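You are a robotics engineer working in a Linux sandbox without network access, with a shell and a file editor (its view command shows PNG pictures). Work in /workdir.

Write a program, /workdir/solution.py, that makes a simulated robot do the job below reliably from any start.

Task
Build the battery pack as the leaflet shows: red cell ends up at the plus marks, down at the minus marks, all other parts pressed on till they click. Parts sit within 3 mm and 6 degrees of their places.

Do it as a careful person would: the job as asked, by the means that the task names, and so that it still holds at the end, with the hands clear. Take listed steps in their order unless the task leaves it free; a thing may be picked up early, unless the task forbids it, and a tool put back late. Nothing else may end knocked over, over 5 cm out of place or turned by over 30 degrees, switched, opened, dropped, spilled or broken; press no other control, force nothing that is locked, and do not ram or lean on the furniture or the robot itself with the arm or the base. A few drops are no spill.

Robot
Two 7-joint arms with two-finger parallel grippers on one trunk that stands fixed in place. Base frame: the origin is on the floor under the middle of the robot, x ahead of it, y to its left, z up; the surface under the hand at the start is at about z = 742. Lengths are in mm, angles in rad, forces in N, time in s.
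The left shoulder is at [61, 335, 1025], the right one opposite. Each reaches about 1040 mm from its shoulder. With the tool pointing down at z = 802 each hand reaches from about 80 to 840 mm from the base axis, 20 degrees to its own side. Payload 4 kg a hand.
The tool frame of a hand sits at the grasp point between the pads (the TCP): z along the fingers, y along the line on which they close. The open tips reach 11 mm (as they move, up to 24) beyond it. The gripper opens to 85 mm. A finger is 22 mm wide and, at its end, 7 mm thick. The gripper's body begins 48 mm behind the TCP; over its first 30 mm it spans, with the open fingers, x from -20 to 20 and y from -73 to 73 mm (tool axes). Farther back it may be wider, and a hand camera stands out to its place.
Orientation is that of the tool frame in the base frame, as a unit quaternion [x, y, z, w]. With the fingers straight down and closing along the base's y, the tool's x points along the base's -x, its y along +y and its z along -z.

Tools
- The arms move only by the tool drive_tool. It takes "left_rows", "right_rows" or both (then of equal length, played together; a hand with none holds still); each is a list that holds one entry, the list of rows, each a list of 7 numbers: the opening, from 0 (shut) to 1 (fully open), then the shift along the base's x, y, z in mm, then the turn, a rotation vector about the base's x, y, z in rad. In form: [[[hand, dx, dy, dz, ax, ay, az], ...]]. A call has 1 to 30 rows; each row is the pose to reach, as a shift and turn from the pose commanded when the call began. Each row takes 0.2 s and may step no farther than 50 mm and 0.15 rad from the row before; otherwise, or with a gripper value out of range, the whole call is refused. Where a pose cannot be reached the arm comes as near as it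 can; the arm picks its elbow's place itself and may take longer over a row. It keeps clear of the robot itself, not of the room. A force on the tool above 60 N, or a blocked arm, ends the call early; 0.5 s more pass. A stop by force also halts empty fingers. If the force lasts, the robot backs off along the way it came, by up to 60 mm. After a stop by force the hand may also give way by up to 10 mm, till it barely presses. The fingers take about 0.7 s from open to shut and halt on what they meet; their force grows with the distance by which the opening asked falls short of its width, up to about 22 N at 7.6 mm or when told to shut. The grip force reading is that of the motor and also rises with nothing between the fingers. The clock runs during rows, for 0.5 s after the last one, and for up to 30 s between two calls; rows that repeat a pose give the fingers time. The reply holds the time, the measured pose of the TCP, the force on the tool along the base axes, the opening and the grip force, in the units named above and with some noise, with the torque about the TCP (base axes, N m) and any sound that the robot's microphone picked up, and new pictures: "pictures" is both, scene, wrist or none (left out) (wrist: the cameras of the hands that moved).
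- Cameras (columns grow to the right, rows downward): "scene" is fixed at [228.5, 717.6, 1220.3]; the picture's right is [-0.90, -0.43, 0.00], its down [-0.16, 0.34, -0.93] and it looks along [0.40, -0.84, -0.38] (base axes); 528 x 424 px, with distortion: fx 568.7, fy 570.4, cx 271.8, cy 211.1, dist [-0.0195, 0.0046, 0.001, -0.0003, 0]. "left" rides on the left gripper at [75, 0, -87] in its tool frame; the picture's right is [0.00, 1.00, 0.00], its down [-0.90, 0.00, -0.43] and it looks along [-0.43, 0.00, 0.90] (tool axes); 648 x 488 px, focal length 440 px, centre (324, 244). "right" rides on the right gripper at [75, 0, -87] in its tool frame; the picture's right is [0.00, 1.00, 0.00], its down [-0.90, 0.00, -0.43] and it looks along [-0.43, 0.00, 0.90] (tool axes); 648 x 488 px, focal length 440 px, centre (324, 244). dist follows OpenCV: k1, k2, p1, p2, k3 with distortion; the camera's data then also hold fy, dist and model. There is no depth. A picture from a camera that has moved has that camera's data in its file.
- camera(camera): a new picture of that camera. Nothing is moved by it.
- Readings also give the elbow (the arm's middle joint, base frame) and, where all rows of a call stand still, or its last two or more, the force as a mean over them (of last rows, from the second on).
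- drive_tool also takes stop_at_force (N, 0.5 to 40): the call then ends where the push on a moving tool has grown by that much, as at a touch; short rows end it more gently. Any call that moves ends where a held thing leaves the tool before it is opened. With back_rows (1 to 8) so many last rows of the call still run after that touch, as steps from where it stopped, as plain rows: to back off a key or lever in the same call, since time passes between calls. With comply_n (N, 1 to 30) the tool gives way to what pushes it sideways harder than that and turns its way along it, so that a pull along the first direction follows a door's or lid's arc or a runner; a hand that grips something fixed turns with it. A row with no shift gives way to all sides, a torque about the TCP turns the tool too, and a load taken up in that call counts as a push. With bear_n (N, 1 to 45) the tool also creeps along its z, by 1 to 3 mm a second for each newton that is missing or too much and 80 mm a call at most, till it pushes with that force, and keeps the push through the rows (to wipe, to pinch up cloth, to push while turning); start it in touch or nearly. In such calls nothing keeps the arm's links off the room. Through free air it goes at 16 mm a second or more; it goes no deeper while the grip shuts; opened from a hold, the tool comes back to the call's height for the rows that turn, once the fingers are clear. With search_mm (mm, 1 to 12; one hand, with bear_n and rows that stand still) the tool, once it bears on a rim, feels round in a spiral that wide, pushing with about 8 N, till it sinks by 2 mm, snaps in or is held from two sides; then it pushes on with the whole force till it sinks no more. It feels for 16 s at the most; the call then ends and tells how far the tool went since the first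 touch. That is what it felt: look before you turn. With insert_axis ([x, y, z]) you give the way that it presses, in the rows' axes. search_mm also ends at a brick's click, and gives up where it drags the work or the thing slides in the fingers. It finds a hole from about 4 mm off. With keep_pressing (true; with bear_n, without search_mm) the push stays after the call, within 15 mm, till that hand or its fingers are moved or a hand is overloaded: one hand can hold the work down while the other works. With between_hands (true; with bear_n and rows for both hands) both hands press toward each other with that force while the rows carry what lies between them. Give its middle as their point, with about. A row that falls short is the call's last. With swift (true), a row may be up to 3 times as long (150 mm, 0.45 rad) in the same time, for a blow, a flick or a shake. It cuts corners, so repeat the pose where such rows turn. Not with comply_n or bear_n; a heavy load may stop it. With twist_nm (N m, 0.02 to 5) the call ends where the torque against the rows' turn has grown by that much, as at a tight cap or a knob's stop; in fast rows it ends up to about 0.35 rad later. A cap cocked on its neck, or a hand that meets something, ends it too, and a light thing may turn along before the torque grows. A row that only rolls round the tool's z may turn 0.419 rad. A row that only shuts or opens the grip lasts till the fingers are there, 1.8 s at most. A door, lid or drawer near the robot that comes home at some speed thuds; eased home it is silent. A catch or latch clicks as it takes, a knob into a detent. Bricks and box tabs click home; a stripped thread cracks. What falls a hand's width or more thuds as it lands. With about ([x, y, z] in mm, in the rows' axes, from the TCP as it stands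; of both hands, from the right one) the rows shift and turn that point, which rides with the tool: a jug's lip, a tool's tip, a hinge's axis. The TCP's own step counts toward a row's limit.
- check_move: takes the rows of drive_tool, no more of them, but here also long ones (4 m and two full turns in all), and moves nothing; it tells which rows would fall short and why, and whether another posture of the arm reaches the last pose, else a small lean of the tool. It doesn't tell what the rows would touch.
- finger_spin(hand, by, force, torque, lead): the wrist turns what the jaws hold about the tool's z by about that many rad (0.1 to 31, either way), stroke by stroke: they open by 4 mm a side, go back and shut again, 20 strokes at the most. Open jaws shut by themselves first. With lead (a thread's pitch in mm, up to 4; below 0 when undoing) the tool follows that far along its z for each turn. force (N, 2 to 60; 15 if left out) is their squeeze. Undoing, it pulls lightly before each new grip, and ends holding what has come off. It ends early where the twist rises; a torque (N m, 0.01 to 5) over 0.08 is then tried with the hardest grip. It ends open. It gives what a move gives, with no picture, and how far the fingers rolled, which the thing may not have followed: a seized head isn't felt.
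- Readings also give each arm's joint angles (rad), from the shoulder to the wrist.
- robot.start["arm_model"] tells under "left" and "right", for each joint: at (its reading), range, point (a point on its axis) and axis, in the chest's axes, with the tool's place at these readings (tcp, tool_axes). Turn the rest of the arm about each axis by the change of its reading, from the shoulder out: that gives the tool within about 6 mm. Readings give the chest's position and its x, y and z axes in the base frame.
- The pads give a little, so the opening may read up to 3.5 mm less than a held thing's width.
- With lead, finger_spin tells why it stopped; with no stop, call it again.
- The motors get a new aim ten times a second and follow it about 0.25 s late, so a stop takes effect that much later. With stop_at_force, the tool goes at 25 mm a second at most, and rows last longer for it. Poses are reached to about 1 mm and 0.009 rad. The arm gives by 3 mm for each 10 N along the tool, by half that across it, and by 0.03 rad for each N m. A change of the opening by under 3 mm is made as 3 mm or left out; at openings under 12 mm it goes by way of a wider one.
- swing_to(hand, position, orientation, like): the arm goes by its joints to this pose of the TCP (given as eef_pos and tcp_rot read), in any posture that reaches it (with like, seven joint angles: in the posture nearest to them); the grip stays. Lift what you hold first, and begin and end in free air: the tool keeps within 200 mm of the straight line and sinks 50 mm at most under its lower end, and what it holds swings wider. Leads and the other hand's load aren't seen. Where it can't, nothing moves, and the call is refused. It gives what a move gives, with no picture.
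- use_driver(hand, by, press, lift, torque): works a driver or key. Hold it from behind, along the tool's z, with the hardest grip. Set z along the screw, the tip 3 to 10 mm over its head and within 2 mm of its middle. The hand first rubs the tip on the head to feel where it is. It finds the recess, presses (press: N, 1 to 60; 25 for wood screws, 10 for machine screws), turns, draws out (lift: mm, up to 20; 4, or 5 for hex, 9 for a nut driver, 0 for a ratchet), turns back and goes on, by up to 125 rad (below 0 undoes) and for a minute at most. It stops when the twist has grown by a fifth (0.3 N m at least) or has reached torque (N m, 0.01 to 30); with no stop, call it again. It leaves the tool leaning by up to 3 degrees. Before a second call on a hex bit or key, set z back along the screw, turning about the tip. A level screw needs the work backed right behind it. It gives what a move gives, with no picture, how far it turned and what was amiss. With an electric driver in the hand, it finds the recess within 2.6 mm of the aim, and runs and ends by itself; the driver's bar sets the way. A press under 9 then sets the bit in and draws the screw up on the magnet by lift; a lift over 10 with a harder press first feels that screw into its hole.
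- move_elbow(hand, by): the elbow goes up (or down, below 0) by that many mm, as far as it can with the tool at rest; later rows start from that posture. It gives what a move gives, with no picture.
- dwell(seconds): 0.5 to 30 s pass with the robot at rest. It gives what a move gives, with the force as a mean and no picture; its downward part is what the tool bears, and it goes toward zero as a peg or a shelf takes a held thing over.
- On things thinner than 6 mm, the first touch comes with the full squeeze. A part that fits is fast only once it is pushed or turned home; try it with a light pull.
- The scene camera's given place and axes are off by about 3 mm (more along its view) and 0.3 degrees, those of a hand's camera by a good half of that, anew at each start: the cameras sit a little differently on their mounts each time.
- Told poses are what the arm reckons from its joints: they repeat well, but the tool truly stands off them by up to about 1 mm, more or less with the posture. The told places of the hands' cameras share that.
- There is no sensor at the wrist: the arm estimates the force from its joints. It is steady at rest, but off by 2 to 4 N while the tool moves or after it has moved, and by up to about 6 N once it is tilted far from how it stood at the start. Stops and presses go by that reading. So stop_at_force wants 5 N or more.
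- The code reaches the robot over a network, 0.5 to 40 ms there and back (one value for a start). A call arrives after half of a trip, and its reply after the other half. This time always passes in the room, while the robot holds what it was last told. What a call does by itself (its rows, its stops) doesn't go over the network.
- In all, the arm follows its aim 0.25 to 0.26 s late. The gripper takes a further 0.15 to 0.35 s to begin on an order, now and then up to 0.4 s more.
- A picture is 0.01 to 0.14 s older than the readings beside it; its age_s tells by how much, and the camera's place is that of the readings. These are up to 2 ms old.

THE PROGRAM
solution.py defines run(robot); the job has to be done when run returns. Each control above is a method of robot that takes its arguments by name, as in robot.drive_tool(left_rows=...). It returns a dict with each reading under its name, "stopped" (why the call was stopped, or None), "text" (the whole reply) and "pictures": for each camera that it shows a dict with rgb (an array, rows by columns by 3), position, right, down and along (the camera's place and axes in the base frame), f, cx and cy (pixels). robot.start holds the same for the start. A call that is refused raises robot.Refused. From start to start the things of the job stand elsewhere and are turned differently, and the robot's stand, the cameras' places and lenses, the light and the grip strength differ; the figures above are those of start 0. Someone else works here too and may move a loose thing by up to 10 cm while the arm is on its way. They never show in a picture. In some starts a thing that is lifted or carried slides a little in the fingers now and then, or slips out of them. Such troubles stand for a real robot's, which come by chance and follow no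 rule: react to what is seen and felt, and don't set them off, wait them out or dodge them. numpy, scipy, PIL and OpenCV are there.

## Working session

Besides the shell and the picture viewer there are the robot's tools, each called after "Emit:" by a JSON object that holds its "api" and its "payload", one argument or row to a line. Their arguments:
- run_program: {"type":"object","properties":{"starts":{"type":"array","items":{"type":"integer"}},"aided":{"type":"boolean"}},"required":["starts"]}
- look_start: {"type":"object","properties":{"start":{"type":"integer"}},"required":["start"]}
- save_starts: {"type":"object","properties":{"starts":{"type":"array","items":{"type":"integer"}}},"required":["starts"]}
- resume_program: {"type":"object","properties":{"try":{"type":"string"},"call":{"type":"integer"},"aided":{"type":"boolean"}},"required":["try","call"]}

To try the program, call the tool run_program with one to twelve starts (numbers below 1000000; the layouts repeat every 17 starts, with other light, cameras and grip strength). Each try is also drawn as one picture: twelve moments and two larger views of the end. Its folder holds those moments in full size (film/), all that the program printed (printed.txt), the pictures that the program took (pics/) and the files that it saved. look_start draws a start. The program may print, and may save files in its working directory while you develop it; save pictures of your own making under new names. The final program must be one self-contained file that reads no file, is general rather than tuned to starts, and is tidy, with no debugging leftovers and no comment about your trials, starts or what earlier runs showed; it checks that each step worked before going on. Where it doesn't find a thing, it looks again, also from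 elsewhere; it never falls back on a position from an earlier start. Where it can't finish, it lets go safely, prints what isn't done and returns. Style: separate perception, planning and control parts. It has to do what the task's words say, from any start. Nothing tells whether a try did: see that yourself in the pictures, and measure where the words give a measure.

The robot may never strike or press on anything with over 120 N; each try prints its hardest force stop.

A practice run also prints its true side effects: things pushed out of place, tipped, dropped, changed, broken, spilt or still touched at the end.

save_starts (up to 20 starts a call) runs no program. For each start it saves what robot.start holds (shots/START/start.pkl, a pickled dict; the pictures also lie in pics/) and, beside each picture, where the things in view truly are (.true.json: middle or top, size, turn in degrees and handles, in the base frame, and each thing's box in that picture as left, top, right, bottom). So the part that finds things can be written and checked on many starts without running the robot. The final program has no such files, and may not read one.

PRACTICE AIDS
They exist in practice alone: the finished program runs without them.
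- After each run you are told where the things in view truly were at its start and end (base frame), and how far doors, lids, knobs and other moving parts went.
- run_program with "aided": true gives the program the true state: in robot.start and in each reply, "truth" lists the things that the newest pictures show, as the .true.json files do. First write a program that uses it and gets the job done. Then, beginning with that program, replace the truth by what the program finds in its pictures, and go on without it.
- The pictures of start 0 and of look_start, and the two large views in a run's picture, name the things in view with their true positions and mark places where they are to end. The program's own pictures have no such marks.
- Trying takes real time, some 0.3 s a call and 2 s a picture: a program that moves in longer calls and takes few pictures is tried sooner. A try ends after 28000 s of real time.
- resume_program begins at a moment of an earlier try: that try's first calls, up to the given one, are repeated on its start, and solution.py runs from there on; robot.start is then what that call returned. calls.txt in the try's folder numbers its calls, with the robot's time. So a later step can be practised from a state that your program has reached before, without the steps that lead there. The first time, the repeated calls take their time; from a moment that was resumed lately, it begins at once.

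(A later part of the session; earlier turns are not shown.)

```bash
cd /workdir; cat src/d_scene.py
```

```text
# ======================================================================================
# Perception: the things on the table
# ======================================================================================

@dataclass(eq=False)
class Kind:
    """A sort of thing: its shape, how many there are, and how it is told from the rest."""
    name: str
    shape: Shape
    count: int
    keys: list          # the paints that give it away, each with its middle and its size
    rests: list         # the turns in which it can lie on a level top
    steady: int = 1     # in how many of the first of those it may be set down
    flip: object = None     # the half turn after which it looks much the same

    def resting(self, rest):
        return shift(z=-carry(rest, self.shape.corners)[:, 2].min()) @ rest


UPRIGHT, OVERTURNED, ON_SIDE, ON_END = np.eye(4), turn("x", 180), turn("x", 90), turn("y", 90)
ABOUT = turn("z", 180)
KINDS = {kind.name: kind for kind in [
    Kind("base", BASE, 1, [(RED, (-106, 0, 60), 22)], [UPRIGHT]),
    Kind("holder", HOLDER, 1, [(RED, (-107, 0, 12), 22)], [UPRIGHT, ON_SIDE]),
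    Kind("rack", RACK, 1, [(LIGHT, (0, 0, 4), 100)], [UPRIGHT], flip=ABOUT),
    Kind("stand", STAND, 1, [(LIGHT, (0, 0, 3), 60)], [UPRIGHT], flip=ABOUT),
    Kind("cell", CELL, 7, [(TEAL, (0, 0, 0), 20), (RED, (0, 0, 32), 18), (LIGHT, (0, 0, -35), 14)],
         [UPRIGHT, OVERTURNED, ON_SIDE], 3, shift(z=-8) @ OVERTURNED),
    Kind("link", LINK, 3, [(BLUE, (0, 0, 16), 28)], [UPRIGHT, OVERTURNED, ON_SIDE, ON_END], 3),
    Kind("module", MODULE, 1, [(BOARD, (0, 0, 14), 30)],
         [UPRIGHT, OVERTURNED, ON_SIDE, turn("x", -90), ON_END, turn("y", -90)], 6, ABOUT),
    Kind("fuse", FUSE, 1, [(ORANGE, (0, 0, 21), 20)], [turn("x", 88), OVERTURNED, ON_END, UPRIGHT]),
    Kind("cap", CAP, 1, [(RED, (0, 0, 16), 20)], [UPRIGHT, ON_SIDE, OVERTURNED], 2)]}

GRID_STEP = 4.0
GRID = np.stack(np.mgrid[120:1080:GRID_STEP, -720:560:GRID_STEP, 0:1], axis=-1)[:, :, 0]


def paint_plan(views, paint, height):
    """A plan of the level `height`: the share of the views that show a paint there."""
    fits, news = np.array([view.evidence(shift(z=height)[None], GRID.reshape(-1, 3), paint) for view in views]
                          ).swapaxes(0, 1)
    return ((fits * news).sum(axis=0) / (news.sum(axis=0) + 0.3)).reshape(GRID.shape[:2])


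def peaks(plan, size, count):
    """The places of the plan's highest hills of about that size."""
    plan = cv2.GaussianBlur(plan, (0, 0), size / 3 / GRID_STEP)
    tops = (plan == cv2.dilate(plan, np.ones((5, 5), np.uint8))) & (plan > 0.12)
    return GRID[tops][np.argsort(-plan[tops])[:count]]


class Room:
    """The table and what stands fixed round it, placed by the edges of the green mat."""

    def __init__(self, views):
        green = (paint_plan(views, MAT, TABLE_Z) > 0.4).astype(np.uint8)
        _, labels, stats, _ = cv2.connectedComponentsWithStats(
            cv2.morphologyEx(green, cv2.MORPH_OPEN, np.ones((5, 5), np.uint8)))
        if len(stats) < 2:
            raise Trouble("the work mat is not in sight")
        mat = GRID[labels == 1 + stats[1:, cv2.CC_STAT_AREA].argmax()]
        low = mat.min(axis=0)[:2] - GRID_STEP / 2
        self.place(low, np.array([low[0] + 520, mat[:, 1].max() + GRID_STEP / 2]), views)

    def place(self, mat_low, mat_high, views):
        self.mat_low, self.mat_high = (front, right), (_, left) = mat_low, mat_high
        self.low, self.high = self.mat_low - (260, 65), self.mat_high + (20, 40)
        (near, wall), (back, far) = self.low, self.high
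        self.walls = Shape([block(-900, back, wall - 300, wall, 0, 2000, ANY),
                            block(back, back + 300, wall - 300, 1500, 0, 2000, ANY),
                            block(front + 255, back, far + 85, 1500, 0, TABLE_Z + 270, ANY)])
        self.other_kit = Shape([block(front + 20, back, far + 8, 1500, 0, TABLE_Z + 35, BLUE),
                                block(front - 5, back, left + 13, 1500, 0, TABLE_Z + 1, BLUE)])
        self.ground = Shape([block(-900, back, wall, 1500, 0, TABLE_Z - 1, ANY),
                             block(front, front + 520, right, left, 0, TABLE_Z + 1, MAT)]), np.eye(4)
        self.fixtures = [(self.walls, np.eye(4)), (self.other_kit, np.eye(4)), (LEAFLET, self.find_leaflet(views))]
        spots = GRID + (TABLE_Z + 1.5) * UP
        self.open = self.holds(GRID) & (LEAFLET.gaps(carry(inverse(self.fixtures[2][1]), spots))[..., 1] > 8)

    def find_leaflet(self, views):
        """The leaflet stands on the mat and faces the robot."""
        (front, right), (back, left) = self.mat_low, self.mat_high
        poses = np.array([shift(x, y, TABLE_Z + 1) @ turn("z", yaw) for x in np.arange(front + 150, back, 30)
                          for y in np.arange(right + 150, left - 120, 40) for yaw in range(-120, -50, 12)])
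        scores, fits = paint_score(LEAFLET, poses, views, 150, strictness=30)[0], []
        while len(fits) < 10 and all(fit.found < 0.47 for fit in fits):
            guess = poses[scores.argmax()]
            scores[np.linalg.norm((poses - guess)[:, :2, 3], axis=1) < 55] = -np.inf
            guess = improve(LEAFLET, guess, views, [20, 25, 0, 0, 0, 0.1], strictness=30)
            fits.append(fit_edges(LEAFLET, guess, views, [9, 9, 0.1, 1e-4, 1e-4, 0.03], reaches=(20, 10, 4)))
        return max(fits, key=lambda fit: fit.found).frame

    def floor(self, point):
        """The height of the top at a point."""
        on_mat = (self.mat_low < point[:2]).all() and (point[:2] < self.mat_high).all()
        return TABLE_Z + (1.0 if on_mat else -1.0)

    def holds(self, points, margin=0.0):
        """Which points lie over this kit's part of the table."""
        return ((self.low + margin < points[..., :2]) & (points[..., :2] < self.high - margin)).all(axis=-1)


@dataclass(eq=False)
class Thing:
    kind: Kind
    frame: np.ndarray = None        # None while its place is not known
    last_seen: np.ndarray = None    # the pose in which it was lost, till it has been looked for

    def lose(self):
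        if self.frame is not None:
            self.frame, self.last_seen = None, self.frame

    @property
    def body(self):
        return self.kind.shape, self.frame

    @property
    def middle(self):
        return carry(self.frame, self.kind.shape.centre[None])[0]


class Scene:
    """Where everything is that no hand holds."""

    def __init__(self, views):
        self.room = Room(views)
        self.things = [Thing(kind) for kind in KINDS.values() for _ in range(kind.count)]
        self.base, self.seated = self.things[0], set()

    def all(self, name):
        return [thing for thing in self.things if thing.kind.name == name]

    def known(self, name):
        return [thing for thing in self.all(name) if thing.frame is not None]

    def bodies(self, *but, near=None):
        """The shapes and poses of the fixtures and of the things whose places are known."""
        return self.room.fixtures + [thing.body for thing in self.things if thing.frame is not None
                                     and thing not in but and (near is None or np.linalg.norm(thing.middle - near) < thing.kind.shape.radius + 130)]

    def missing(self):
        """The things that were lost and have not been looked for yet."""
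        return [thing for thing in self.things if thing.frame is None and thing.last_seen is not None]

    def obstacles(self, *but):
        """The bodies to keep clear of. What was lost on the table may still be there."""
        shadows = [(thing.kind.shape, self.settled(thing.kind, thing.last_seen)) for thing in self.missing()]
        return self.bodies(*but) + [(shape, frame) for shape, frame in shadows if frame is not None]

    def over_base(self, points):
        """Whether any of some points lies over the base's plate."""
        return self.base.frame is not None and (
            BASE.gaps(carry(inverse(self.base.frame), points) * (1, 1, 0) + 2 * UP)[:, 0] < -1.5).any()

    def settled(self, kind, frame):
        """The pose set flat on the top or the rack under it, or None if it leans or lies higher."""
        up = frame[2, :3]
        ups = np.array([rest[2, :3] for rest in kind.rests])
        if kind.shape in (CELL, CAP):
            ups[ups[:, 2] ** 2 < 0.5] = unit(up * (1, 1, 0))
        ups = np.vstack([ups, ups * (-1, -1, 1)])
        flat = frame[:3, :3] @ ups[(ups @ up).argmax()]
        axis = np.cross(flat, UP)
        frame = nudged(frame, np.r_[0, 0, 0, axis], kind.shape.centre)
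        middle, corners = carry(frame, kind.shape.centre[None])[0], carry(frame, kind.shape.corners)
        floor, bottom, rack = self.room.floor(middle), corners[:, 2].min(), self.all("rack")[0]
        if kind.shape is CELL and rack.frame is not None and abs(up[2]) > 0.9:
            floor += 4.0 * (RACK.gaps(carry(inverse(rack.frame), middle[None]) * (1, 1, 0) + UP).min() < 0)
        level = np.linalg.norm(axis) * kind.shape.radius < 4.0 + 0.02 * kind.shape.radius
        clear = kind.name == "base" or not self.over_base(corners[corners[:, 2] < bottom + 3])
        return shift(z=floor - bottom) @ frame if level and clear and abs(bottom - floor) < 6 else None

    def refine(self, kind, frame, views, others):
        """The edge fit near a pose. What lies flat is kept flat."""
        flat, spin = self.settled(kind, frame), 4.0 / kind.shape.radius
        if flat is None:
            fit = fit_edges(kind.shape, frame, views, [3, 3, 2, spin, spin, spin], others)
            flat = self.settled(kind, fit.frame)
            if flat is None:
                return fit
        return fit_edges(kind.shape, flat, views, [3, 3, 0.7 if kind.name == "base" else 0.3, 0.004, 0.004, spin], others)

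    def guesses(self, kind, views):
        """Rough poses round the patches of a kind's paints that no known thing explains."""
        turns = np.array([turn("z", angle) for angle in range(0, 360, 15 if kind.shape.radius < 100 else 5)])
        guesses = []
        for rest, (paint, point, size) in itertools.product(map(kind.resting, kind.rests), kind.keys):
            x, y, height = carry(rest, np.array([point], float))[0]
            if height > 2:
                plan = paint_plan(views, paint, TABLE_Z + height) * self.room.open
                for place in peaks(plan, size, 4 + kind.count):
                    poses = pose(place + TABLE_Z * UP) @ turns @ shift(-x, -y) @ rest
                    guesses.append(poses[paint_score(kind.shape, poses, views, 150, 0.5)[0].argmax()])
        return np.array(guesses).reshape(-1, 4, 4)

    def tumbles(self, kind, views):
        """Rough poses in any turn and at any height, round the places where the views agree on a kind's paint."""
        paint, point, size = kind.keys[0]
        places = (GRID[self.room.open] + (TABLE_Z + np.arange(8, 120, 8))[:, None, None] * UP).reshape(-1, 3)
        fits, news = np.array([view.evidence(np.eye(4)[None], places, paint) for view in views])[:, :, 0].swapaxes(0, 1)
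        votes = np.maximum((news * (2 * fits - 1)).sum(axis=0) - 0.9, 0) ** 2
        if not votes.any():
            return np.zeros((0, 4, 4))
        random, count = np.random.default_rng(0), int(60 * kind.shape.radius) + 4000
        poses = nudged(shift(*np.negative(point)), np.c_[places[random.choice(len(places), count, p=votes / votes.sum())],
                                                         Rotation.random(count, 0).as_rotvec()], np.array(point))
        poses = poses[carry(poses, kind.shape.corners[::5])[..., 2].min(axis=1) > TABLE_Z - 0.3 * kind.shape.radius]
        poses = poses[np.argsort(-paint_score(kind.shape, poses, views, 100, 0.6)[0])[:10]]
        scatter = [5, 5, 5] + [min(0.3, 15 / kind.shape.radius)] * 3
        return np.array([improve(kind.shape, frame, views, scatter) for frame in poses])

    def judge(self, kind, frame, views):
        """The fit near a pose, or near that pose half turned, and how believable it is."""
        shape, verdicts, others = kind.shape, [], self.bodies(near=frame[:3, 3])
        for flip in [UPRIGHT] if kind.flip is None else [UPRIGHT, kind.flip]:
            fit = self.refine(kind, frame @ flip, views, others)
            frame, (score, seen) = fit.frame, paint_score(shape, fit.frame[None], views)
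            leaning = self.settled(kind, frame) is None
            verdicts.append((frame, fit.merit + 0.3 * score[0] / (seen[0] + 50) - 0.15 * leaning))
            if 0: LOG(kind.name, carry(fit.frame, shape.centre[None])[0].round(1), 'tilt %.0f' % np.degrees(np.arccos(np.clip(fit.frame[2, 2], -1, 1))), 'found %.2f len %d ratio %.2f seen %d worth %.2f' % (fit.found, fit.length, score.max() / (seen[0] + 1), seen[0], verdicts[-1][1]))
        return max(verdicts, key=lambda verdict: verdict[1])

    def examine(self, kind, guesses, views):
        """The most believable pose from some guesses at one place: flat ones first, then leaning ones."""
        scatter, best = max(4.0, kind.keys[0][2] / 6), (None, 0.0)
        for lean, guess in itertools.product((0.0, 0.2) if kind.shape.radius < 50 else (0.0,), guesses):
            frame = improve(kind.shape, guess, views, [scatter, scatter, 15 * lean, lean, lean, 0.12], rounds=5)
            best = max(best, self.judge(kind, frame, views), key=lambda verdict: verdict[1])
            if best[1] > (0.75 if lean else 0.9):
                break
        return best

    def discover(self, kind, views, least):
        """Yields the poses of things of a kind that no known thing explains, the clearest first."""
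        guesses, misses = self.guesses(kind, views), 0
        while len(guesses) and misses < 3:
            scores = paint_score(kind.shape, guesses, views, 300, strictness=0.4)[0]
            guesses = guesses[np.argsort(-scores)[:(scores > 15).sum()]]
            if len(guesses):
                middles = carry(guesses, kind.shape.centre[None])[:, 0, :2]
                close = np.flatnonzero(np.linalg.norm(middles - middles[0], axis=1) < 27)[:5]
                frame, worth = self.examine(kind, guesses[close], views)
                guesses, misses = np.delete(guesses, close[0] if worth > least else close, 0), misses + (worth <= least)
                if worth > least:
                    yield frame

    def dig(self, kind, views, least):
        """Like `discover`, but a part may also lie askew, on other things or in a free seat."""
        while True:
            frames = [*itertools.islice(self.discover(kind, views, least), 1)]
            if kind.name in TWINS:
                frames += [*self.tumbles(kind, views)]
            if self.base.frame is not None:
                frames += [self.base.frame @ seat.frame @ rest for seat in SEATS
                           if seat.kind is kind and seat not in self.seated
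                           for rest in ([UPRIGHT, OVERTURNED] if kind.shape is CELL else [UPRIGHT])]
            frame, worth = max((self.judge(kind, frame, views) for frame in frames),
                               key=lambda verdict: verdict[1], default=(None, 0.0))
            LOG('dig', kind.name, len(frames), None if frame is None else frame[:3, 3].round(), round(worth, 2))
            if worth <= least:
                return
            yield frame

    def search(self, views, lost):
        """Looks for lost things in the views: for the clear cases first, then for the hard ones."""
        for view in views:
            view.claim(self.bodies())
        for (finder, least), kind in itertools.product(((self.discover, 0.72), (self.dig, 0.5)),
                                                       dict.fromkeys(thing.kind for thing in lost)):
            wanted = [thing for thing in lost if thing.kind is kind and thing.frame is None]
            for thing, frame in zip(wanted, finder(kind, views, least)):
                thing.frame = frame
                for view in views:
                    view.claim([thing.body], afresh=False)
        for thing in lost:
            if thing.frame is not None:
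                thing.frame = self.refine(thing.kind, thing.frame, views, self.bodies(thing, near=thing.middle)).frame
                LOG('found', thing.kind.name, thing.middle.round(), 'up', thing.frame[2, :3].round(2))

    def track(self, thing, views, in_front=()):
        """Follows a thing that is about where it was. One that is not there is lost."""
        kind, others = thing.kind, [*self.bodies(thing, near=thing.middle), *in_front]
        fit = self.refine(kind, thing.frame, views, others)
        if fit.length > 40 and fit.found < 0.75:
            for view in views:
                view.claim(others)
            wider = improve(kind.shape, thing.frame, views, [6, 6, 0, 0, 0, 4 / kind.shape.radius])
            for guess in [wider] if kind.flip is None else [wider, fit.frame @ kind.flip]:
                rival = self.refine(kind, guess, views, others)
                fit = rival if rival.merit > fit.merit + 0.06 else fit
        LOG('track', thing.kind.name, (fit.frame - thing.frame)[:3, 3].round(1), np.degrees(rotation_between(thing.frame, fit.frame)).round(1), 'found %.2f len %d' % (fit.found, fit.length))
        if fit.length > 40 and fit.found < 0.35:
            thing.lose()
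        else:
            thing.frame = fit.frame
        return thing.frame is not None

    def review(self, views, point=None):
        """Follows the known things, or those near a point, and looks for all that are lost."""
        for thing in self.things:
            if thing.frame is not None and (point is None or np.linalg.norm(thing.middle - point) < thing.kind.shape.radius + 150):
                self.track(thing, views)
        self.search(views, [thing for thing in self.things if thing.frame is None])

    def in_hand(self, kind, frame, view, firm):
        """A held part's pose in the tool's frame. The pads leave it free to slide and turn between them."""
        shape, axes, held = kind.shape, view.tool[:3, :3], view.tool @ frame
        others = self.bodies(near=held[:3, 3])
        view.claim(others)
        doubt = [1.5, 0.3, 1.5, 0.004 if firm else 0.1, 1.5 / shape.radius, 0.004]
        fit = fit_edges(shape, held, [view], doubt, others, axes, (14, 7, 4, 2))
        if fit.found < 0.75:
            wider = improve(shape, held, [view], [5, 0, 5, 0 if firm else 0.1, 8 / shape.radius, 0], axes=axes)
            wider = fit_edges(shape, wider, [view], doubt, others, axes, (14, 7, 4, 2))
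            fit = wider if wider.merit > max(fit.merit + 0.1, 0.5) else fit
        LOG('in hand', kind.name, (inverse(view.tool) @ fit.frame - frame)[:3, 3].round(1), np.degrees(rotation_between(frame, inverse(view.tool) @ fit.frame)).round(1), 'found %.2f len %d' % (fit.found, fit.length))
        return inverse(view.tool) @ fit.frame

    def settle(self, thing):
        """A part that was let go lies flat, or else it has tumbled and is lost."""
        thing.last_seen, thing.frame = thing.frame, self.settled(thing.kind, thing.frame)

    def occupant(self, seat):
        """The loose part that stands in a seat, home or not, or None."""
        for thing in self.known(seat.kind.name):
            local = inverse(self.base.frame) @ thing.frame
            home = shift(z=-np.clip((local - seat.frame)[2, 3], 0, seat.catch if seat.button else 0)) @ local
            if min(spread(seat.kind.shape, home, seat.frame @ twin) for twin in TWINS[seat.kind.name]) < 4.5:
                return thing
        return None

    def join(self, thing, seat):
        """Makes a part one with the base."""
        self.things.remove(thing)
        self.seated.add(seat)
        solids = [solid.placed(seat.frame) for solid in seat.kind.shape.solids]
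        self.base.kind = replace(self.base.kind, shape=Shape(self.base.kind.shape.solids + solids, BASE.spacing))

    def confirm(self, thing, seat, views):
        """Whether the views show a part in its seat."""
        base, shape = self.base, seat.kind.shape
        thing.frame = base.frame @ seat.frame
        if not self.track(base, views):
            return False
        goal, spin = base.frame @ seat.frame, 2.0 / shape.radius
        fit = fit_edges(shape, goal, views, [2, 2, 0.5, spin, spin, spin], [base.body])
        LOG('confirm', thing.kind.name, (inverse(goal) @ fit.frame)[:3, 3].round(1), np.degrees(rotation_between(goal, fit.frame)).round(1), 'found %.2f len %d' % (fit.found, fit.length))
        return fit.merit > 0.35 and spread(shape, fit.frame, goal) < 4.5
```

```bash
cd /workdir; cat src/e_arm.py src/f_plan.py
```

```text
# ======================================================================================
# Planning: postures and ways
# ======================================================================================

def tool_down(position, yaw, pitch=0.0):
    """A tool pose with the fingers down, turned by `yaw` and tipped away from its camera by `pitch`."""
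    return shift(*position) @ turn("z", yaw) @ turn("y", 180 - pitch)


def other(hand):
    return HANDS[hand == HANDS[0]]


PARK = {"left": tool_down((290, 330, 1100), 70), "right": tool_down((290, -330, 1100), -70)}
HUB = {"left": tool_down((420, 170, 1050), 70), "right": tool_down((420, -170, 1050), -70)}


class Arm:
    """The kinematics of one arm, in the postures that have the elbow straight up."""

    MARGINS = np.array([0.3, 0.3, 0.3, 0.27, 0.5, 0.1, 0.2])
    LINK_BALLS = [(1, 3, 0.5, 60), (1, 3, 1.0, 75), (3, 5, 0.33, 55), (3, 5, 0.67, 55), (3, 5, 1.0, 62)]

    def __init__(self, start, hand):
        model = start["arm_model"][hand]
        chest = pose(start["chest position"], np.array(start["chest axes"]).T)
        self.known = np.array(model["at"])
        self.limits = np.array(model["range"]) + np.outer(self.MARGINS, (1, -1))
        self.points = carry(chest, np.array(model["point"]))
        self.axes = unit(np.array(model["axis"]) @ chest[:3, :3].T)
        self.tool = chest @ pose(model["tcp"], np.array(model["tool_axes"]).T)
        tool, points, axes = (value[0] for value in self.forward(np.zeros((1, 7))))
        self.signs, self.upright = np.sign(axes.sum(axis=1)), tool[:3, :3]
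        self.shoulder = np.r_[points[0, :2], points[1, 2]]
        self.offset = points[5, 1] - points[0, 1]
        self.upper, self.fore, self.last = np.diff([*points[[1, 3, 5], 2], tool[2, 3]])
        self.other_arm = Shape([block(-400, 90, -90, 90, -30, 450, ANY)]), pose(PARK[other(hand)][:3, 3])

    def forward(self, joints):
        """Tool poses, and the points and axes of the joints, for a stack of postures."""
        frame = np.tile(np.eye(4), (len(joints), 1, 1))
        points, axes = [], []
        for angles, point, axis in zip((joints - self.known).T, self.points, self.axes):
            points.append(frame[:, :3, :3] @ point + frame[:, :3, 3])
            axes.append(frame[:, :3, :3] @ axis)
            frame = frame @ nudged(np.eye(4), np.outer(angles, np.r_[0, 0, 0, axis]), point)
        return frame @ self.tool, np.stack(points, axis=1), np.stack(axes, axis=1)

    def solve(self, tools):
        """Postures for a stack of tool poses, and which of them lie well within the limits."""
        x, y, z = (tools[:, :3, 3] - self.last * tools[:, :3, 2] - self.shoulder).T
        out = np.sqrt(np.maximum(x ** 2 + y ** 2 - self.offset ** 2, 1))
        heading = np.arctan2(y, x) - np.arctan2(self.offset, out)
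        bend = np.arccos(np.clip((out ** 2 + z ** 2 - self.upper ** 2 - self.fore ** 2)
                                 / (2 * self.upper * self.fore), -1, 1))
        lean = np.arctan2(out, z) - np.arctan2(self.fore * np.sin(bend), self.upper + self.fore * np.cos(bend))
        forearm = Rotation.from_euler("ZY", np.c_[heading, lean + bend]).as_matrix()
        wrist = np.swapaxes(forearm, 1, 2) @ tools[:, :3, :3] @ self.upright.T
        tip = np.arccos(np.clip(wrist[:, 2, 2], -1, 1))
        joints = self.signs * np.c_[heading, lean, np.zeros(len(x)), bend, np.arctan2(wrist[:, 1, 2], wrist[:, 0, 2]),
                                    tip, np.arctan2(wrist[:, 2, 1], -wrist[:, 2, 0])]
        return joints, ((joints > self.limits[:, 0]) & (joints < self.limits[:, 1])).all(axis=1) & (tip > 0.25)

    def room_left(self, joints, fixtures):
        """For a stack of postures: how far the arm's links keep from the fixtures and from the other, parked arm."""
        points = self.forward(joints)[1]
        middles = np.stack([(1 - share) * points[:, a] + share * points[:, b] for a, b, share, _ in self.LINK_BALLS], 1)
        gaps = [shape.gaps(carry(inverse(frame), middles))[..., shape.bulky].min(axis=-1)
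                for shape, frame in [*fixtures, self.other_arm]]
        return (np.min(gaps, axis=0) - [ball[3] for ball in self.LINK_BALLS]).min(axis=1)


def studs(solids, spacing):
    """The corners of some solids, and points spread over their edges and faces."""
    points = []
    for solid in solids:
        for start, end in solid.corners[solid.edges[:, :2]]:
            points.append(np.linspace(start, end, 2 + int(np.linalg.norm(end - start) / spacing)))
    points = np.vstack(points + [solid.surface(spacing)[0] for solid in solids])
    first = np.unique(np.round(points / spacing), axis=0, return_index=True)[1]
    return np.vstack([points[first]] + [solid.corners for solid in solids if len(solid.corners) < 20])


@lru_cache(maxsize=64)
def hand_points(width, opening):
    """Points on the fingers and on the rest of a hand that closes from `opening` to `width`."""
    solids = gripper_shape(opening).solids
    fingertips, linkage, body = solids[:4], solids[4:-5], solids[-5:]
    return (studs(fingertips + pad_solids(width), 4.5), np.vstack([studs(linkage, 9.0), studs(body, 18.0)]))


class Relief:
    """Height maps of some bodies, grown sideways by several radii.
    What is above them can always leave straight up."""

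    def __init__(self, bodies, low, high, step, radii):
        self.low, self.step = np.array(low[:2], float), step
        self.heights = np.zeros(np.ceil((high[:2] - self.low) / step).astype(int), np.float32)
        for shape, frame in bodies:
            for solid in shape.solids:
                if not solid.is_print:
                    self.add(solid.placed(frame))
        discs = [np.hypot(*np.mgrid[-int(r):int(r) + 1, -int(r):int(r) + 1]) <= r for r in np.divide(radii, step)]
        self.maps = np.stack([cv2.dilate(self.heights, disc.astype(np.uint8)).ravel() for disc in discs], axis=-1)

    def add(self, solid):
        corners = (solid.corners[:, :2] - self.low) / self.step
        (x0, y0), (x1, y1) = np.clip([corners.min(axis=0), corners.max(axis=0) + 2], 0, self.heights.shape).astype(int)
        if x1 > x0 and y1 > y0:
            mask = np.zeros((x1 - x0, y1 - y0), np.uint8)
            cv2.fillConvexPoly(mask, cv2.convexHull(((corners - (x0, y0))[:, ::-1] * 16).astype(np.int32)), 1, shift=4)
            roofs = solid.normals[solid.normals[:, 2] > 0.05]
            places = (np.argwhere(mask) + (x0, y0)) * self.step + self.low
            top = (((solid.corners @ roofs.T).max(axis=0) - places @ roofs[:, :2].T) / roofs[:, 2]).min(axis=1)
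            window = self.heights[x0:x1, y0:y1]
            window[mask > 0] = np.maximum(window[mask > 0], np.minimum(top, solid.corners[:, 2].max()))

    def cells(self, points):
        index = np.clip((points[..., :2] - self.low) / self.step + 0.5, 0, np.array(self.heights.shape) - 1)
        return index[..., 0].astype(np.int32) * self.heights.shape[1] + index[..., 1].astype(np.int32)

    def grade(self, frames, points, headroom):
        """For points in each of a stack of frames: how many of the maps they all clear."""
        places = carry(frames.astype(np.float32), points.astype(np.float32))
        return (places[..., 2:] - headroom > self.maps[self.cells(places)]).all(axis=1).sum(axis=1)


class Router:
    """Finds ways in joint space on which an arm, its hand and its load keep clear of everything."""

    RADII = (4, 8, 16, 28)
    TOLL = np.array([1000.0, 3.0, 0.8, 0.2, 0.0])       # for each step, by the grade of its clearance
    STEP = 0.04

    def __init__(self, arm, scene, opening, load):
        room = scene.room
        self.arm, self.fixtures = arm, room.fixtures
        self.relief = Relief([room.ground, *scene.obstacles()], room.low - 200, room.high + 400, 4.0, self.RADII)
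        self.points = np.vstack([*hand_points(opening, opening), *load])

    def toll(self, start, end):
        count = math.ceil(abs(end - start).max() / self.STEP) + 2
        joints = np.linspace(start, end, count)[1:-1]
        grades = self.relief.grade(self.arm.forward(joints)[0], self.points, headroom=14.0)
        grades[self.arm.room_left(joints, self.fixtures) < 5] = 0
        return 0.7 + abs(end - start).max() + self.TOLL[grades].sum()

    def route(self, start, end, hub):
        """The postures to pass, the last being `end`; none if there is no free way."""
        if self.toll(start, end) < 1.5 + abs(end - start).max():
            return [end]
        raised = [posture + lift * np.array([0, -1, 0, 0, 0, 0.5, 0])
                  for posture in (start, end) for lift in (0.12, 0.3)]
        nodes = [start, end, *raised]
        for arm, wrist in itertools.product(((raised[0] + raised[2]) / 2, hub), (start, end)):
            nodes.append(np.r_[arm[:6], wrist[6]])
        tolls = np.zeros((len(nodes), len(nodes)))
        for first, second in itertools.combinations(range(len(nodes)), 2):
            tolls[first, second] = self.toll(nodes[first], nodes[second])
        totals, before = dijkstra(tolls, directed=False, indices=1, return_predecessors=True)
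        if totals[0] >= self.TOLL[0]:
            return []
        way = [before[0]]
        while way[-1] != 1:
            way.append(before[way[-1]])
        return [nodes[index] for index in way]


# ======================================================================================
# Planning: grips, and the moves that bring a part to its seat
# ======================================================================================

@dataclass(eq=False)
class Seat:
    """A part's place in the pack."""
    label: str
    kind: Kind
    frame: np.ndarray       # in the base's frame
    entry: float            # how high over its place the part first meets what takes it
    catch: float            # how high over it a well aimed part may stop under a light push
    button: tuple = None    # the point on which the part is pressed till it clicks
    dodge: float = 0.0      # the hand comes down this far back along its axis, to pass an overhang
    peek: float = 0.0       # the part is held this far aside for a look, as it would hide the base


SEATS = [*(Seat("a cell with its red end up", KINDS["cell"], shift(x, 0, 39.5), 16, 9) for x in SOCKET_X[::2]),
         *(Seat("a cell with its red end down", KINDS["cell"], shift(x, 0, 39.5) @ OVERTURNED, 16, 9)
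           for x in SOCKET_X[1::2]),
         Seat("the holder", KINDS["holder"], shift(0, 0, 66), 17, 6, (13, 0, 18), peek=35.0),
         *(Seat("a link", KINDS["link"], shift(x, 0, 74), 10, 6, (0, 0, 23)) for x in SOCKET_X[1::2] + 13),
         Seat("the cap", KINDS["cap"], shift(SOCKET_X[0], 0, 74), 10, 6, (0, 0, 29)),
         Seat("the module", KINDS["module"], shift(158, 0, 11), 7, 9, (0, 0, 20)),
         Seat("the fuse", KINDS["fuse"], shift(-150, 0, 8), 9, 9, (0, 0, 32), dodge=22.0)]


@dataclass(eq=False)
class Grip:
    """One way to hold a part."""
    tool: np.ndarray        # in the part's frame
    width: float
    cost: float
    firm: bool              # the pads lie flat on the part, so that it can be fitted with this grip


def grips(axis, width, anchor, reach, tilts=range(-165, 181, 15), turns=(0,), rolls=(0,), asides=(0,), cost=0.0):
    """Grips that close along an axis of the part, tilted about it, with the pads' corners `reach` beyond a point.
    A roll sets the pads askew, for a part that lies far off; they are set aside for one that is hemmed in."""
    closing = {"x": turn("z", 90), "y": np.eye(4), "z": turn("y", 90) @ turn("z", 90)}[axis]
    for tilt, half_turn, roll, aside in itertools.product(tilts, turns, rolls, asides):
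        slant = math.radians(abs((tilt + 45) % 90 - 45))
        depth = (reach - 8 * math.sin(slant)) / math.cos(slant)
        tool = (shift(*anchor) @ closing @ turn("x", roll) @ turn("y", 180 + tilt) @ turn("z", half_turn)
                @ shift(aside, 0, depth - tip_reach(width)))
        yield Grip(tool, width, cost + abs(roll) / 4 + 4.0 * bool(aside), not roll and not aside)


PRESS_GAP = 2.5     # a press is planned to this far over its point
BOTH_WAYS, ASKEW, SQUARE = (0, 180), (-15, 15), (-90, 0, 90, 180)
FROM_ABOVE, FROM_ASIDE = range(-45, 46, 15), [*range(-135, -44, 15), *range(45, 136, 15)]
GRIPS = {
    "cell": [*grips("y", 21, (0, 0, 18), 7, range(-90, 91, 15)),
             *grips("y", 21, (0, 0, -18), 7, range(90, 271, 15)),
             *grips("y", 21, (0, 0, 0), 6, FROM_ASIDE, cost=0.5),
             *grips("y", 21, (0, 0, 0), 3, (-90, 90), asides=(-30, -10, 10, 30), cost=1.0),
             *grips("z", 70, (0, 0, 0), 6, (0,), BOTH_WAYS, asides=(-7, 0, 7), cost=4.0)],
    "holder": [grip for x in (0, -40, 40, -75, 75) for rolls, reach in (((0,), 5.5), (ASKEW, -1))
               for grip in grips("y", 31, (x, 0, 9), reach, FROM_ABOVE, BOTH_WAYS, rolls, cost=abs(x) / 20)],
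    "link": [*grips("y", 22.6, (0, 0, 16), 3.5), *grips("x", 50, (0, 0, 16), 3.5, cost=1.0),
             *grips("y", 22.6, (0, 0, 16), 3.5, FROM_ABOVE, rolls=ASKEW),
             *grips("y", 22.6, (0, 0, 16), 3.5, (0, 180), asides=(-19, 19)),
             *grips("x", 50, (0, 0, 16), 3.5, SQUARE, asides=(-7, 7), cost=1.0),
             *grips("z", 23, (0, 0, 11.5), 5, (-90, 90), BOTH_WAYS, asides=(-13, 13), cost=1.0)],
    "cap": [*grips("y", 24, (0, 0, 16), 3.5), *grips("y", 24, (0, 0, 16), 3.5, SQUARE, asides=(-6, 6)),
            *grips("z", 29, (0, 0, 14.5), 6, (0,), BOTH_WAYS, asides=(-5, 5), cost=1.0)],
    "module": [*grips("x", 30, (0, 0, 14), 3.5, turns=BOTH_WAYS), *grips("y", 50, (0, 0, 14), 3.5, turns=BOTH_WAYS),
               *grips("x", 30, (0, 0, 14), 3.5, FROM_ABOVE, BOTH_WAYS, ASKEW),
               *grips("x", 30, (0, 0, 14), 3.5, (0, 180), BOTH_WAYS, asides=(-19, 19)),
               *grips("y", 50, (0, 0, 14), 3.5, SQUARE, BOTH_WAYS, asides=(-8, 8))],
    "fuse": [*grips("x", 28.8, (0, 0, 10), 2.0, (-60, -45, -30, 30, 45, 60)),
             *grips("x", 28.8, (0, 0, 17), 2.0, cost=1.5), *grips("z", 32, (0, 0, 16), 2.0, cost=5.0),
             *grips("x", 28.8, (0, 0, 20), 2.0, (-90, 90), asides=(-10, 10), cost=1.0)],
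    "press": [Grip(shift(z=PRESS_GAP) @ turn("y", 180 + tilt) @ shift(8 * np.sign(tilt), 0, -tip_reach(0)),
                   0, abs(tilt) / 5, True) for tilt in range(-30, 31, 10)],
    "look": [Grip(turn("z", yaw) @ shift(-45 - 2.4 * pitch, 0, 100 - pitch) @ turn("y", 180 - pitch), 71, 0.0, False)
             for yaw in range(0, 360, 30) for pitch in (-25, 0, 20)]}
TWINS = {name: np.array([turn("z", 360 * index / count) for index in range(count)]) for name, count in
         {"cell": 24, "cap": 24, "link": 2, "fuse": 2, "holder": 1, "module": 1, "press": 24, "look": 1}.items()}
LIFT = 90.0         # a hand comes down to a part, and leaves, by this much
HOPELESS = 1000.0   # the cost of a way that does not lead to the seat


@dataclass
class Hold:
    """How a hand takes or leaves a part at one place."""
    hand: str
    grip: Grip
    frame: np.ndarray       # of the part
    opening: float

    @property
    def tool(self):
        return self.frame @ self.grip.tool


@dataclass
class Move:
    """One carry of a part, and what it and the carries after it cost."""
    take: Hold
    leave: Hold
    seats: bool             # it ends on the base and not on the table
    cost: float


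class Place:
    """A pose of a part, with the cost of holding it there for each hand and grip."""

    MARGINS = (7.0, 3.0)        # between the open pads and the part
    FINGER_TOLL = np.array([np.inf, 5.0, 2.0, 0.6, 0.0, 0.0])       # by the grade of their clearance
    BODY_TOLL = np.array([np.inf, 12.0, 5.0, 2.0, 0.6, 0.0])
    STEEPEST = 62.0

    def __init__(self, planner, name, frame, relief, dodge=0.0):
        self.grips, twins, margins = GRIPS[name], TWINS[name], self.MARGINS[dodge > 0:]
        if len(twins) > 2 and abs(frame[2, 2]) < 0.99:
            frame = frame @ turn("z", math.degrees(math.atan2(frame[2, 1], frame[2, 0])))
        self.frames = frame @ twins
        tools = self.frames @ np.array([grip.tool for grip in self.grips])[:, None]
        tools[..., :2, 3] -= dodge * tools[..., :2, 2]
        pitch = np.degrees(np.arccos(np.clip(-tools[..., 2, 2], -1, 1)))
        costs = np.full((len(HANDS), *pitch.shape), np.inf)
        steep = pitch < self.STEEPEST
        for index, hand in enumerate(HANDS):
            costs[index, steep] = planner.posture_cost(hand, tools[steep]) + (pitch[steep] / 20) ** 2
        widths = np.array([grip.width for grip in self.grips])
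        crowding = np.full((len(margins), *pitch.shape), np.inf)
        for width, (index, margin) in itertools.product(set(widths), enumerate(margins)):
            some = np.isfinite(costs).any(axis=0) & (widths == width)[:, None]
            fingers, body = hand_points(width, width + 2 * margin)
            crowding[index, some] = 0.8 * index + np.maximum(self.FINGER_TOLL[relief.grade(tools[some], fingers, 1.5)],
                                                             self.BODY_TOLL[relief.grade(tools[some], body, 4.0)])
        costs += crowding.min(axis=0) + np.array([grip.cost for grip in self.grips])[:, None]
        for hold in planner.setbacks:
            if hold.grip in self.grips and np.linalg.norm((hold.frame - frame)[:3, 3]) < 25:
                costs[HANDS.index(hold.hand)] += 8 * (np.linalg.norm(
                    tools[..., :3, :3] - hold.tool[:3, :3], axis=(-2, -1)) < 0.5)
        self.openings = widths[:, None] + 2 * np.array(margins)[crowding.argmin(axis=0)]
        self.twins, self.costs = costs.argmin(axis=2), costs.min(axis=2).ravel()

    def hold(self, choice):
        hand, grip = divmod(choice, len(self.grips))
        twin = self.twins[hand, grip]
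        return Hold(HANDS[hand], self.grips[grip], self.frames[twin], self.openings[grip, twin])


class Planner:
    """Chooses hands, grips and, where one carry will not do, places to set a part down in between."""

    REGRASP = 12.0      # the cost of setting a part down and taking it anew

    def __init__(self, arms, scene, joints):
        self.arms, self.scene, self.joints = arms, scene, joints
        self.setbacks = []      # the holds that have failed at the present seat
        self.random = np.random.default_rng(0)

    def posture_cost(self, hand, tools):
        """The cost of coming down to each of some tool poses; infinite where the arm can't."""
        arm = self.arms[hand]
        (low, reached), (high, also) = arm.solve(tools), arm.solve(shift(z=LIFT) @ tools)
        good = reached & also & (abs(high - low).max(axis=1) < 0.8)
        costs = np.full(len(tools), np.inf)
        room = np.minimum(*(arm.room_left(joints[good], self.scene.room.fixtures) for joints in (low, high)))
        costs[good] = (np.where(room > 8, 2 * ramp(room, 40, 8), np.inf) + 2 * ramp(high[good, 3], 0.7, 0.3)
                       + ramp(abs(low[good, 4]), 1.2, 2.2) + 0.15 * abs(low[good, 6] - self.joints(hand)[6]))
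        return costs

    def relief(self, middle, *but):
        return Relief([self.scene.room.ground, *self.scene.obstacles(*but)], middle - 280, middle + 280, 1.0,
                      (1.5, 3, 5, 8, 12))

    def place(self, thing, frame, dodge=0.0):
        return Place(self, thing.kind.name, frame, self.relief(frame[:3, 3], thing), dodge)

    def spots(self, thing):
        """Free places on the table on which a part may be set down."""
        room, kind = self.scene.room, thing.kind
        relief = Relief(self.scene.obstacles(thing), GRID[0, 0], GRID[-1, -1] + 1, GRID_STEP, [0])
        free = GRID_STEP * cv2.distanceTransform(
            ((relief.heights == 0) & room.holds(GRID, 30)).astype(np.uint8), cv2.DIST_L2, 3)
        worth = np.minimum(free, 110) - 0.12 * np.hypot(GRID[..., 0] - 480, GRID[..., 1])
        worth[(GRID[..., 0] < 320) | (abs(GRID[..., 0] - room.mat_low[0]) < 30)] = -np.inf
        for _ in range(4):
            spot = GRID.reshape(-1, 3)[worth.argmax()]
            worth[np.linalg.norm(GRID - spot, axis=-1) < 110] = -np.inf
            near = self.relief(spot, thing)
            for rest in map(kind.resting, kind.rests[:kind.steady]):
                round_top = len(TWINS[kind.name]) > 2 and abs(rest[2, 2]) > 0.9
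                x, y, _ = carry(rest, kind.shape.centre[None])[0]
                for yaw in range(0, 360, 360 if round_top else 30):
                    frame = pose(spot + room.floor(spot) * UP) @ turn("z", yaw) @ shift(-x, -y) @ rest
                    if free.ravel()[relief.cells(carry(frame, kind.shape.skin[0]))].min() > 15:
                        yield Place(self, kind.name, frame, near)

    def seat_place(self, thing, seat):
        """A seat asks for a firm grip, and more of its pose than a place on the table does."""
        place = self.place(thing, self.scene.base.frame @ seat.frame, seat.dodge)
        place.costs = np.where([grip.firm for grip in place.grips] * len(HANDS), 2 * place.costs, np.inf)
        return place

    def direct(self, start, goal):
        choice = (start.costs + goal.costs).argmin()
        return Move(start.hold(choice), goal.hold(choice), True, (start.costs + goal.costs)[choice])

    def roundabout(self, thing, start, goal):
        """The first carry of the cheapest way that leads over the table."""
        spots = list(self.spots(thing))
        if not spots:
            raise Trouble("there is no free place on the table")
        costs = np.array([spot.costs for spot in spots])
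        onward = (costs + goal.costs).min(axis=1)
        for _ in range(2):
            onward = np.minimum(onward, (costs + (costs + onward[:, None]).min(axis=0)).min(axis=1) + self.REGRASP)
        totals = start.costs + costs + np.minimum(onward, HOPELESS)[:, None] + self.REGRASP
        spot, choice = np.unravel_index(totals.argmin(), totals.shape)
        return Move(start.hold(choice), spots[spot].hold(choice), False, totals[spot, choice])

    def choose(self, seat):
        """The part that is easiest to bring to a seat, or one that is in the way on the base, and its next carry."""
        things = self.scene.known(seat.kind.name)
        things = [thing for thing in things if self.scene.over_base(carry(thing.frame, thing.kind.shape.corners))] or things
        goal = self.seat_place(things[0], seat)
        if not np.isfinite(goal.costs).any():
            raise Trouble("no hand can get at its place")
        starts = [self.place(thing, thing.frame) for thing in things]
        moves = [self.direct(start, goal) for start in starts]
        if min(move.cost for move in moves) > 2 * self.REGRASP:
            moves = [min(move, self.roundabout(thing, start, goal), key=lambda way: way.cost)
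                     for move, thing, start in zip(moves, things, starts)]
        return min(zip(things, moves), key=lambda pair: pair[1].cost)

    def aside(self, load):
        """Where to set down what a hand holds."""
        choice = HANDS.index(load.hand) * len(GRIPS[load.thing.kind.name]) + GRIPS[load.thing.kind.name].index(load.grip)
        spot = min(self.spots(load.thing), key=lambda place: place.costs[choice], default=None)
        if spot is None or spot.costs[choice] > HOPELESS:
            raise Trouble("there is no free place on the table")
        return spot.hold(choice)

    def options(self, name, frame, busy, *but):
        """The ways to press on or look at a point, cheapest first. A hand that is at work is preferred."""
        place = Place(self, name, frame, self.relief(frame[:3, 3], *but))
        costs = place.costs + np.repeat([2.0 * (hand not in busy) for hand in HANDS], len(place.grips))
        return [place.hold(choice) for choice in np.argsort(costs) if np.isfinite(costs[choice])]

    def pressing(self, thing, frame, busy):
        holds = self.options("press", frame, busy, thing)
        if not holds:
            raise Trouble(f"no hand can get at the {thing.kind.name}")
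        return holds[0]

    def dragging(self, thing):
        """A press on top of a part, and the level direction in which the part has most room to go."""
        skin, relief = carry(thing.frame, thing.kind.shape.skin[0]), self.relief(thing.middle, thing)
        top = skin[(skin[:, 2] - 0.2 * np.linalg.norm(skin - thing.middle, axis=1)).argmax()]
        ways = np.array([turn("z", angle)[:3, 0] for angle in range(0, 360, 15)])
        upper = skin[skin[:, 2] > skin[:, 2].min() + 4]
        room = sum(relief.grade(np.array([pose(reach * way) for way in ways]), upper, 0) for reach in (4, 12, 25, 45))
        slimness = 1 - np.ptp(skin @ ways.T, axis=0) / (2 * thing.kind.shape.radius)
        return self.pressing(thing, pose(top), HANDS), ways[(room + 4 * slimness + self.random.random(len(ways))).argmax()]

    def viewpoints(self, point):
        """Hands and tool poses for a few views of a place on the table, from different sides."""
        holds = self.options("look", shift(*point[:2], TABLE_Z), HANDS)
        for _ in range(4):
            if holds:
                yield holds[0].hand, shift(z=LIFT) @ holds[0].tool
                holds = [hold for hold in holds if np.linalg.norm((hold.tool - holds[0].tool) @ (75, 0, -87, 1)) > 120]
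```

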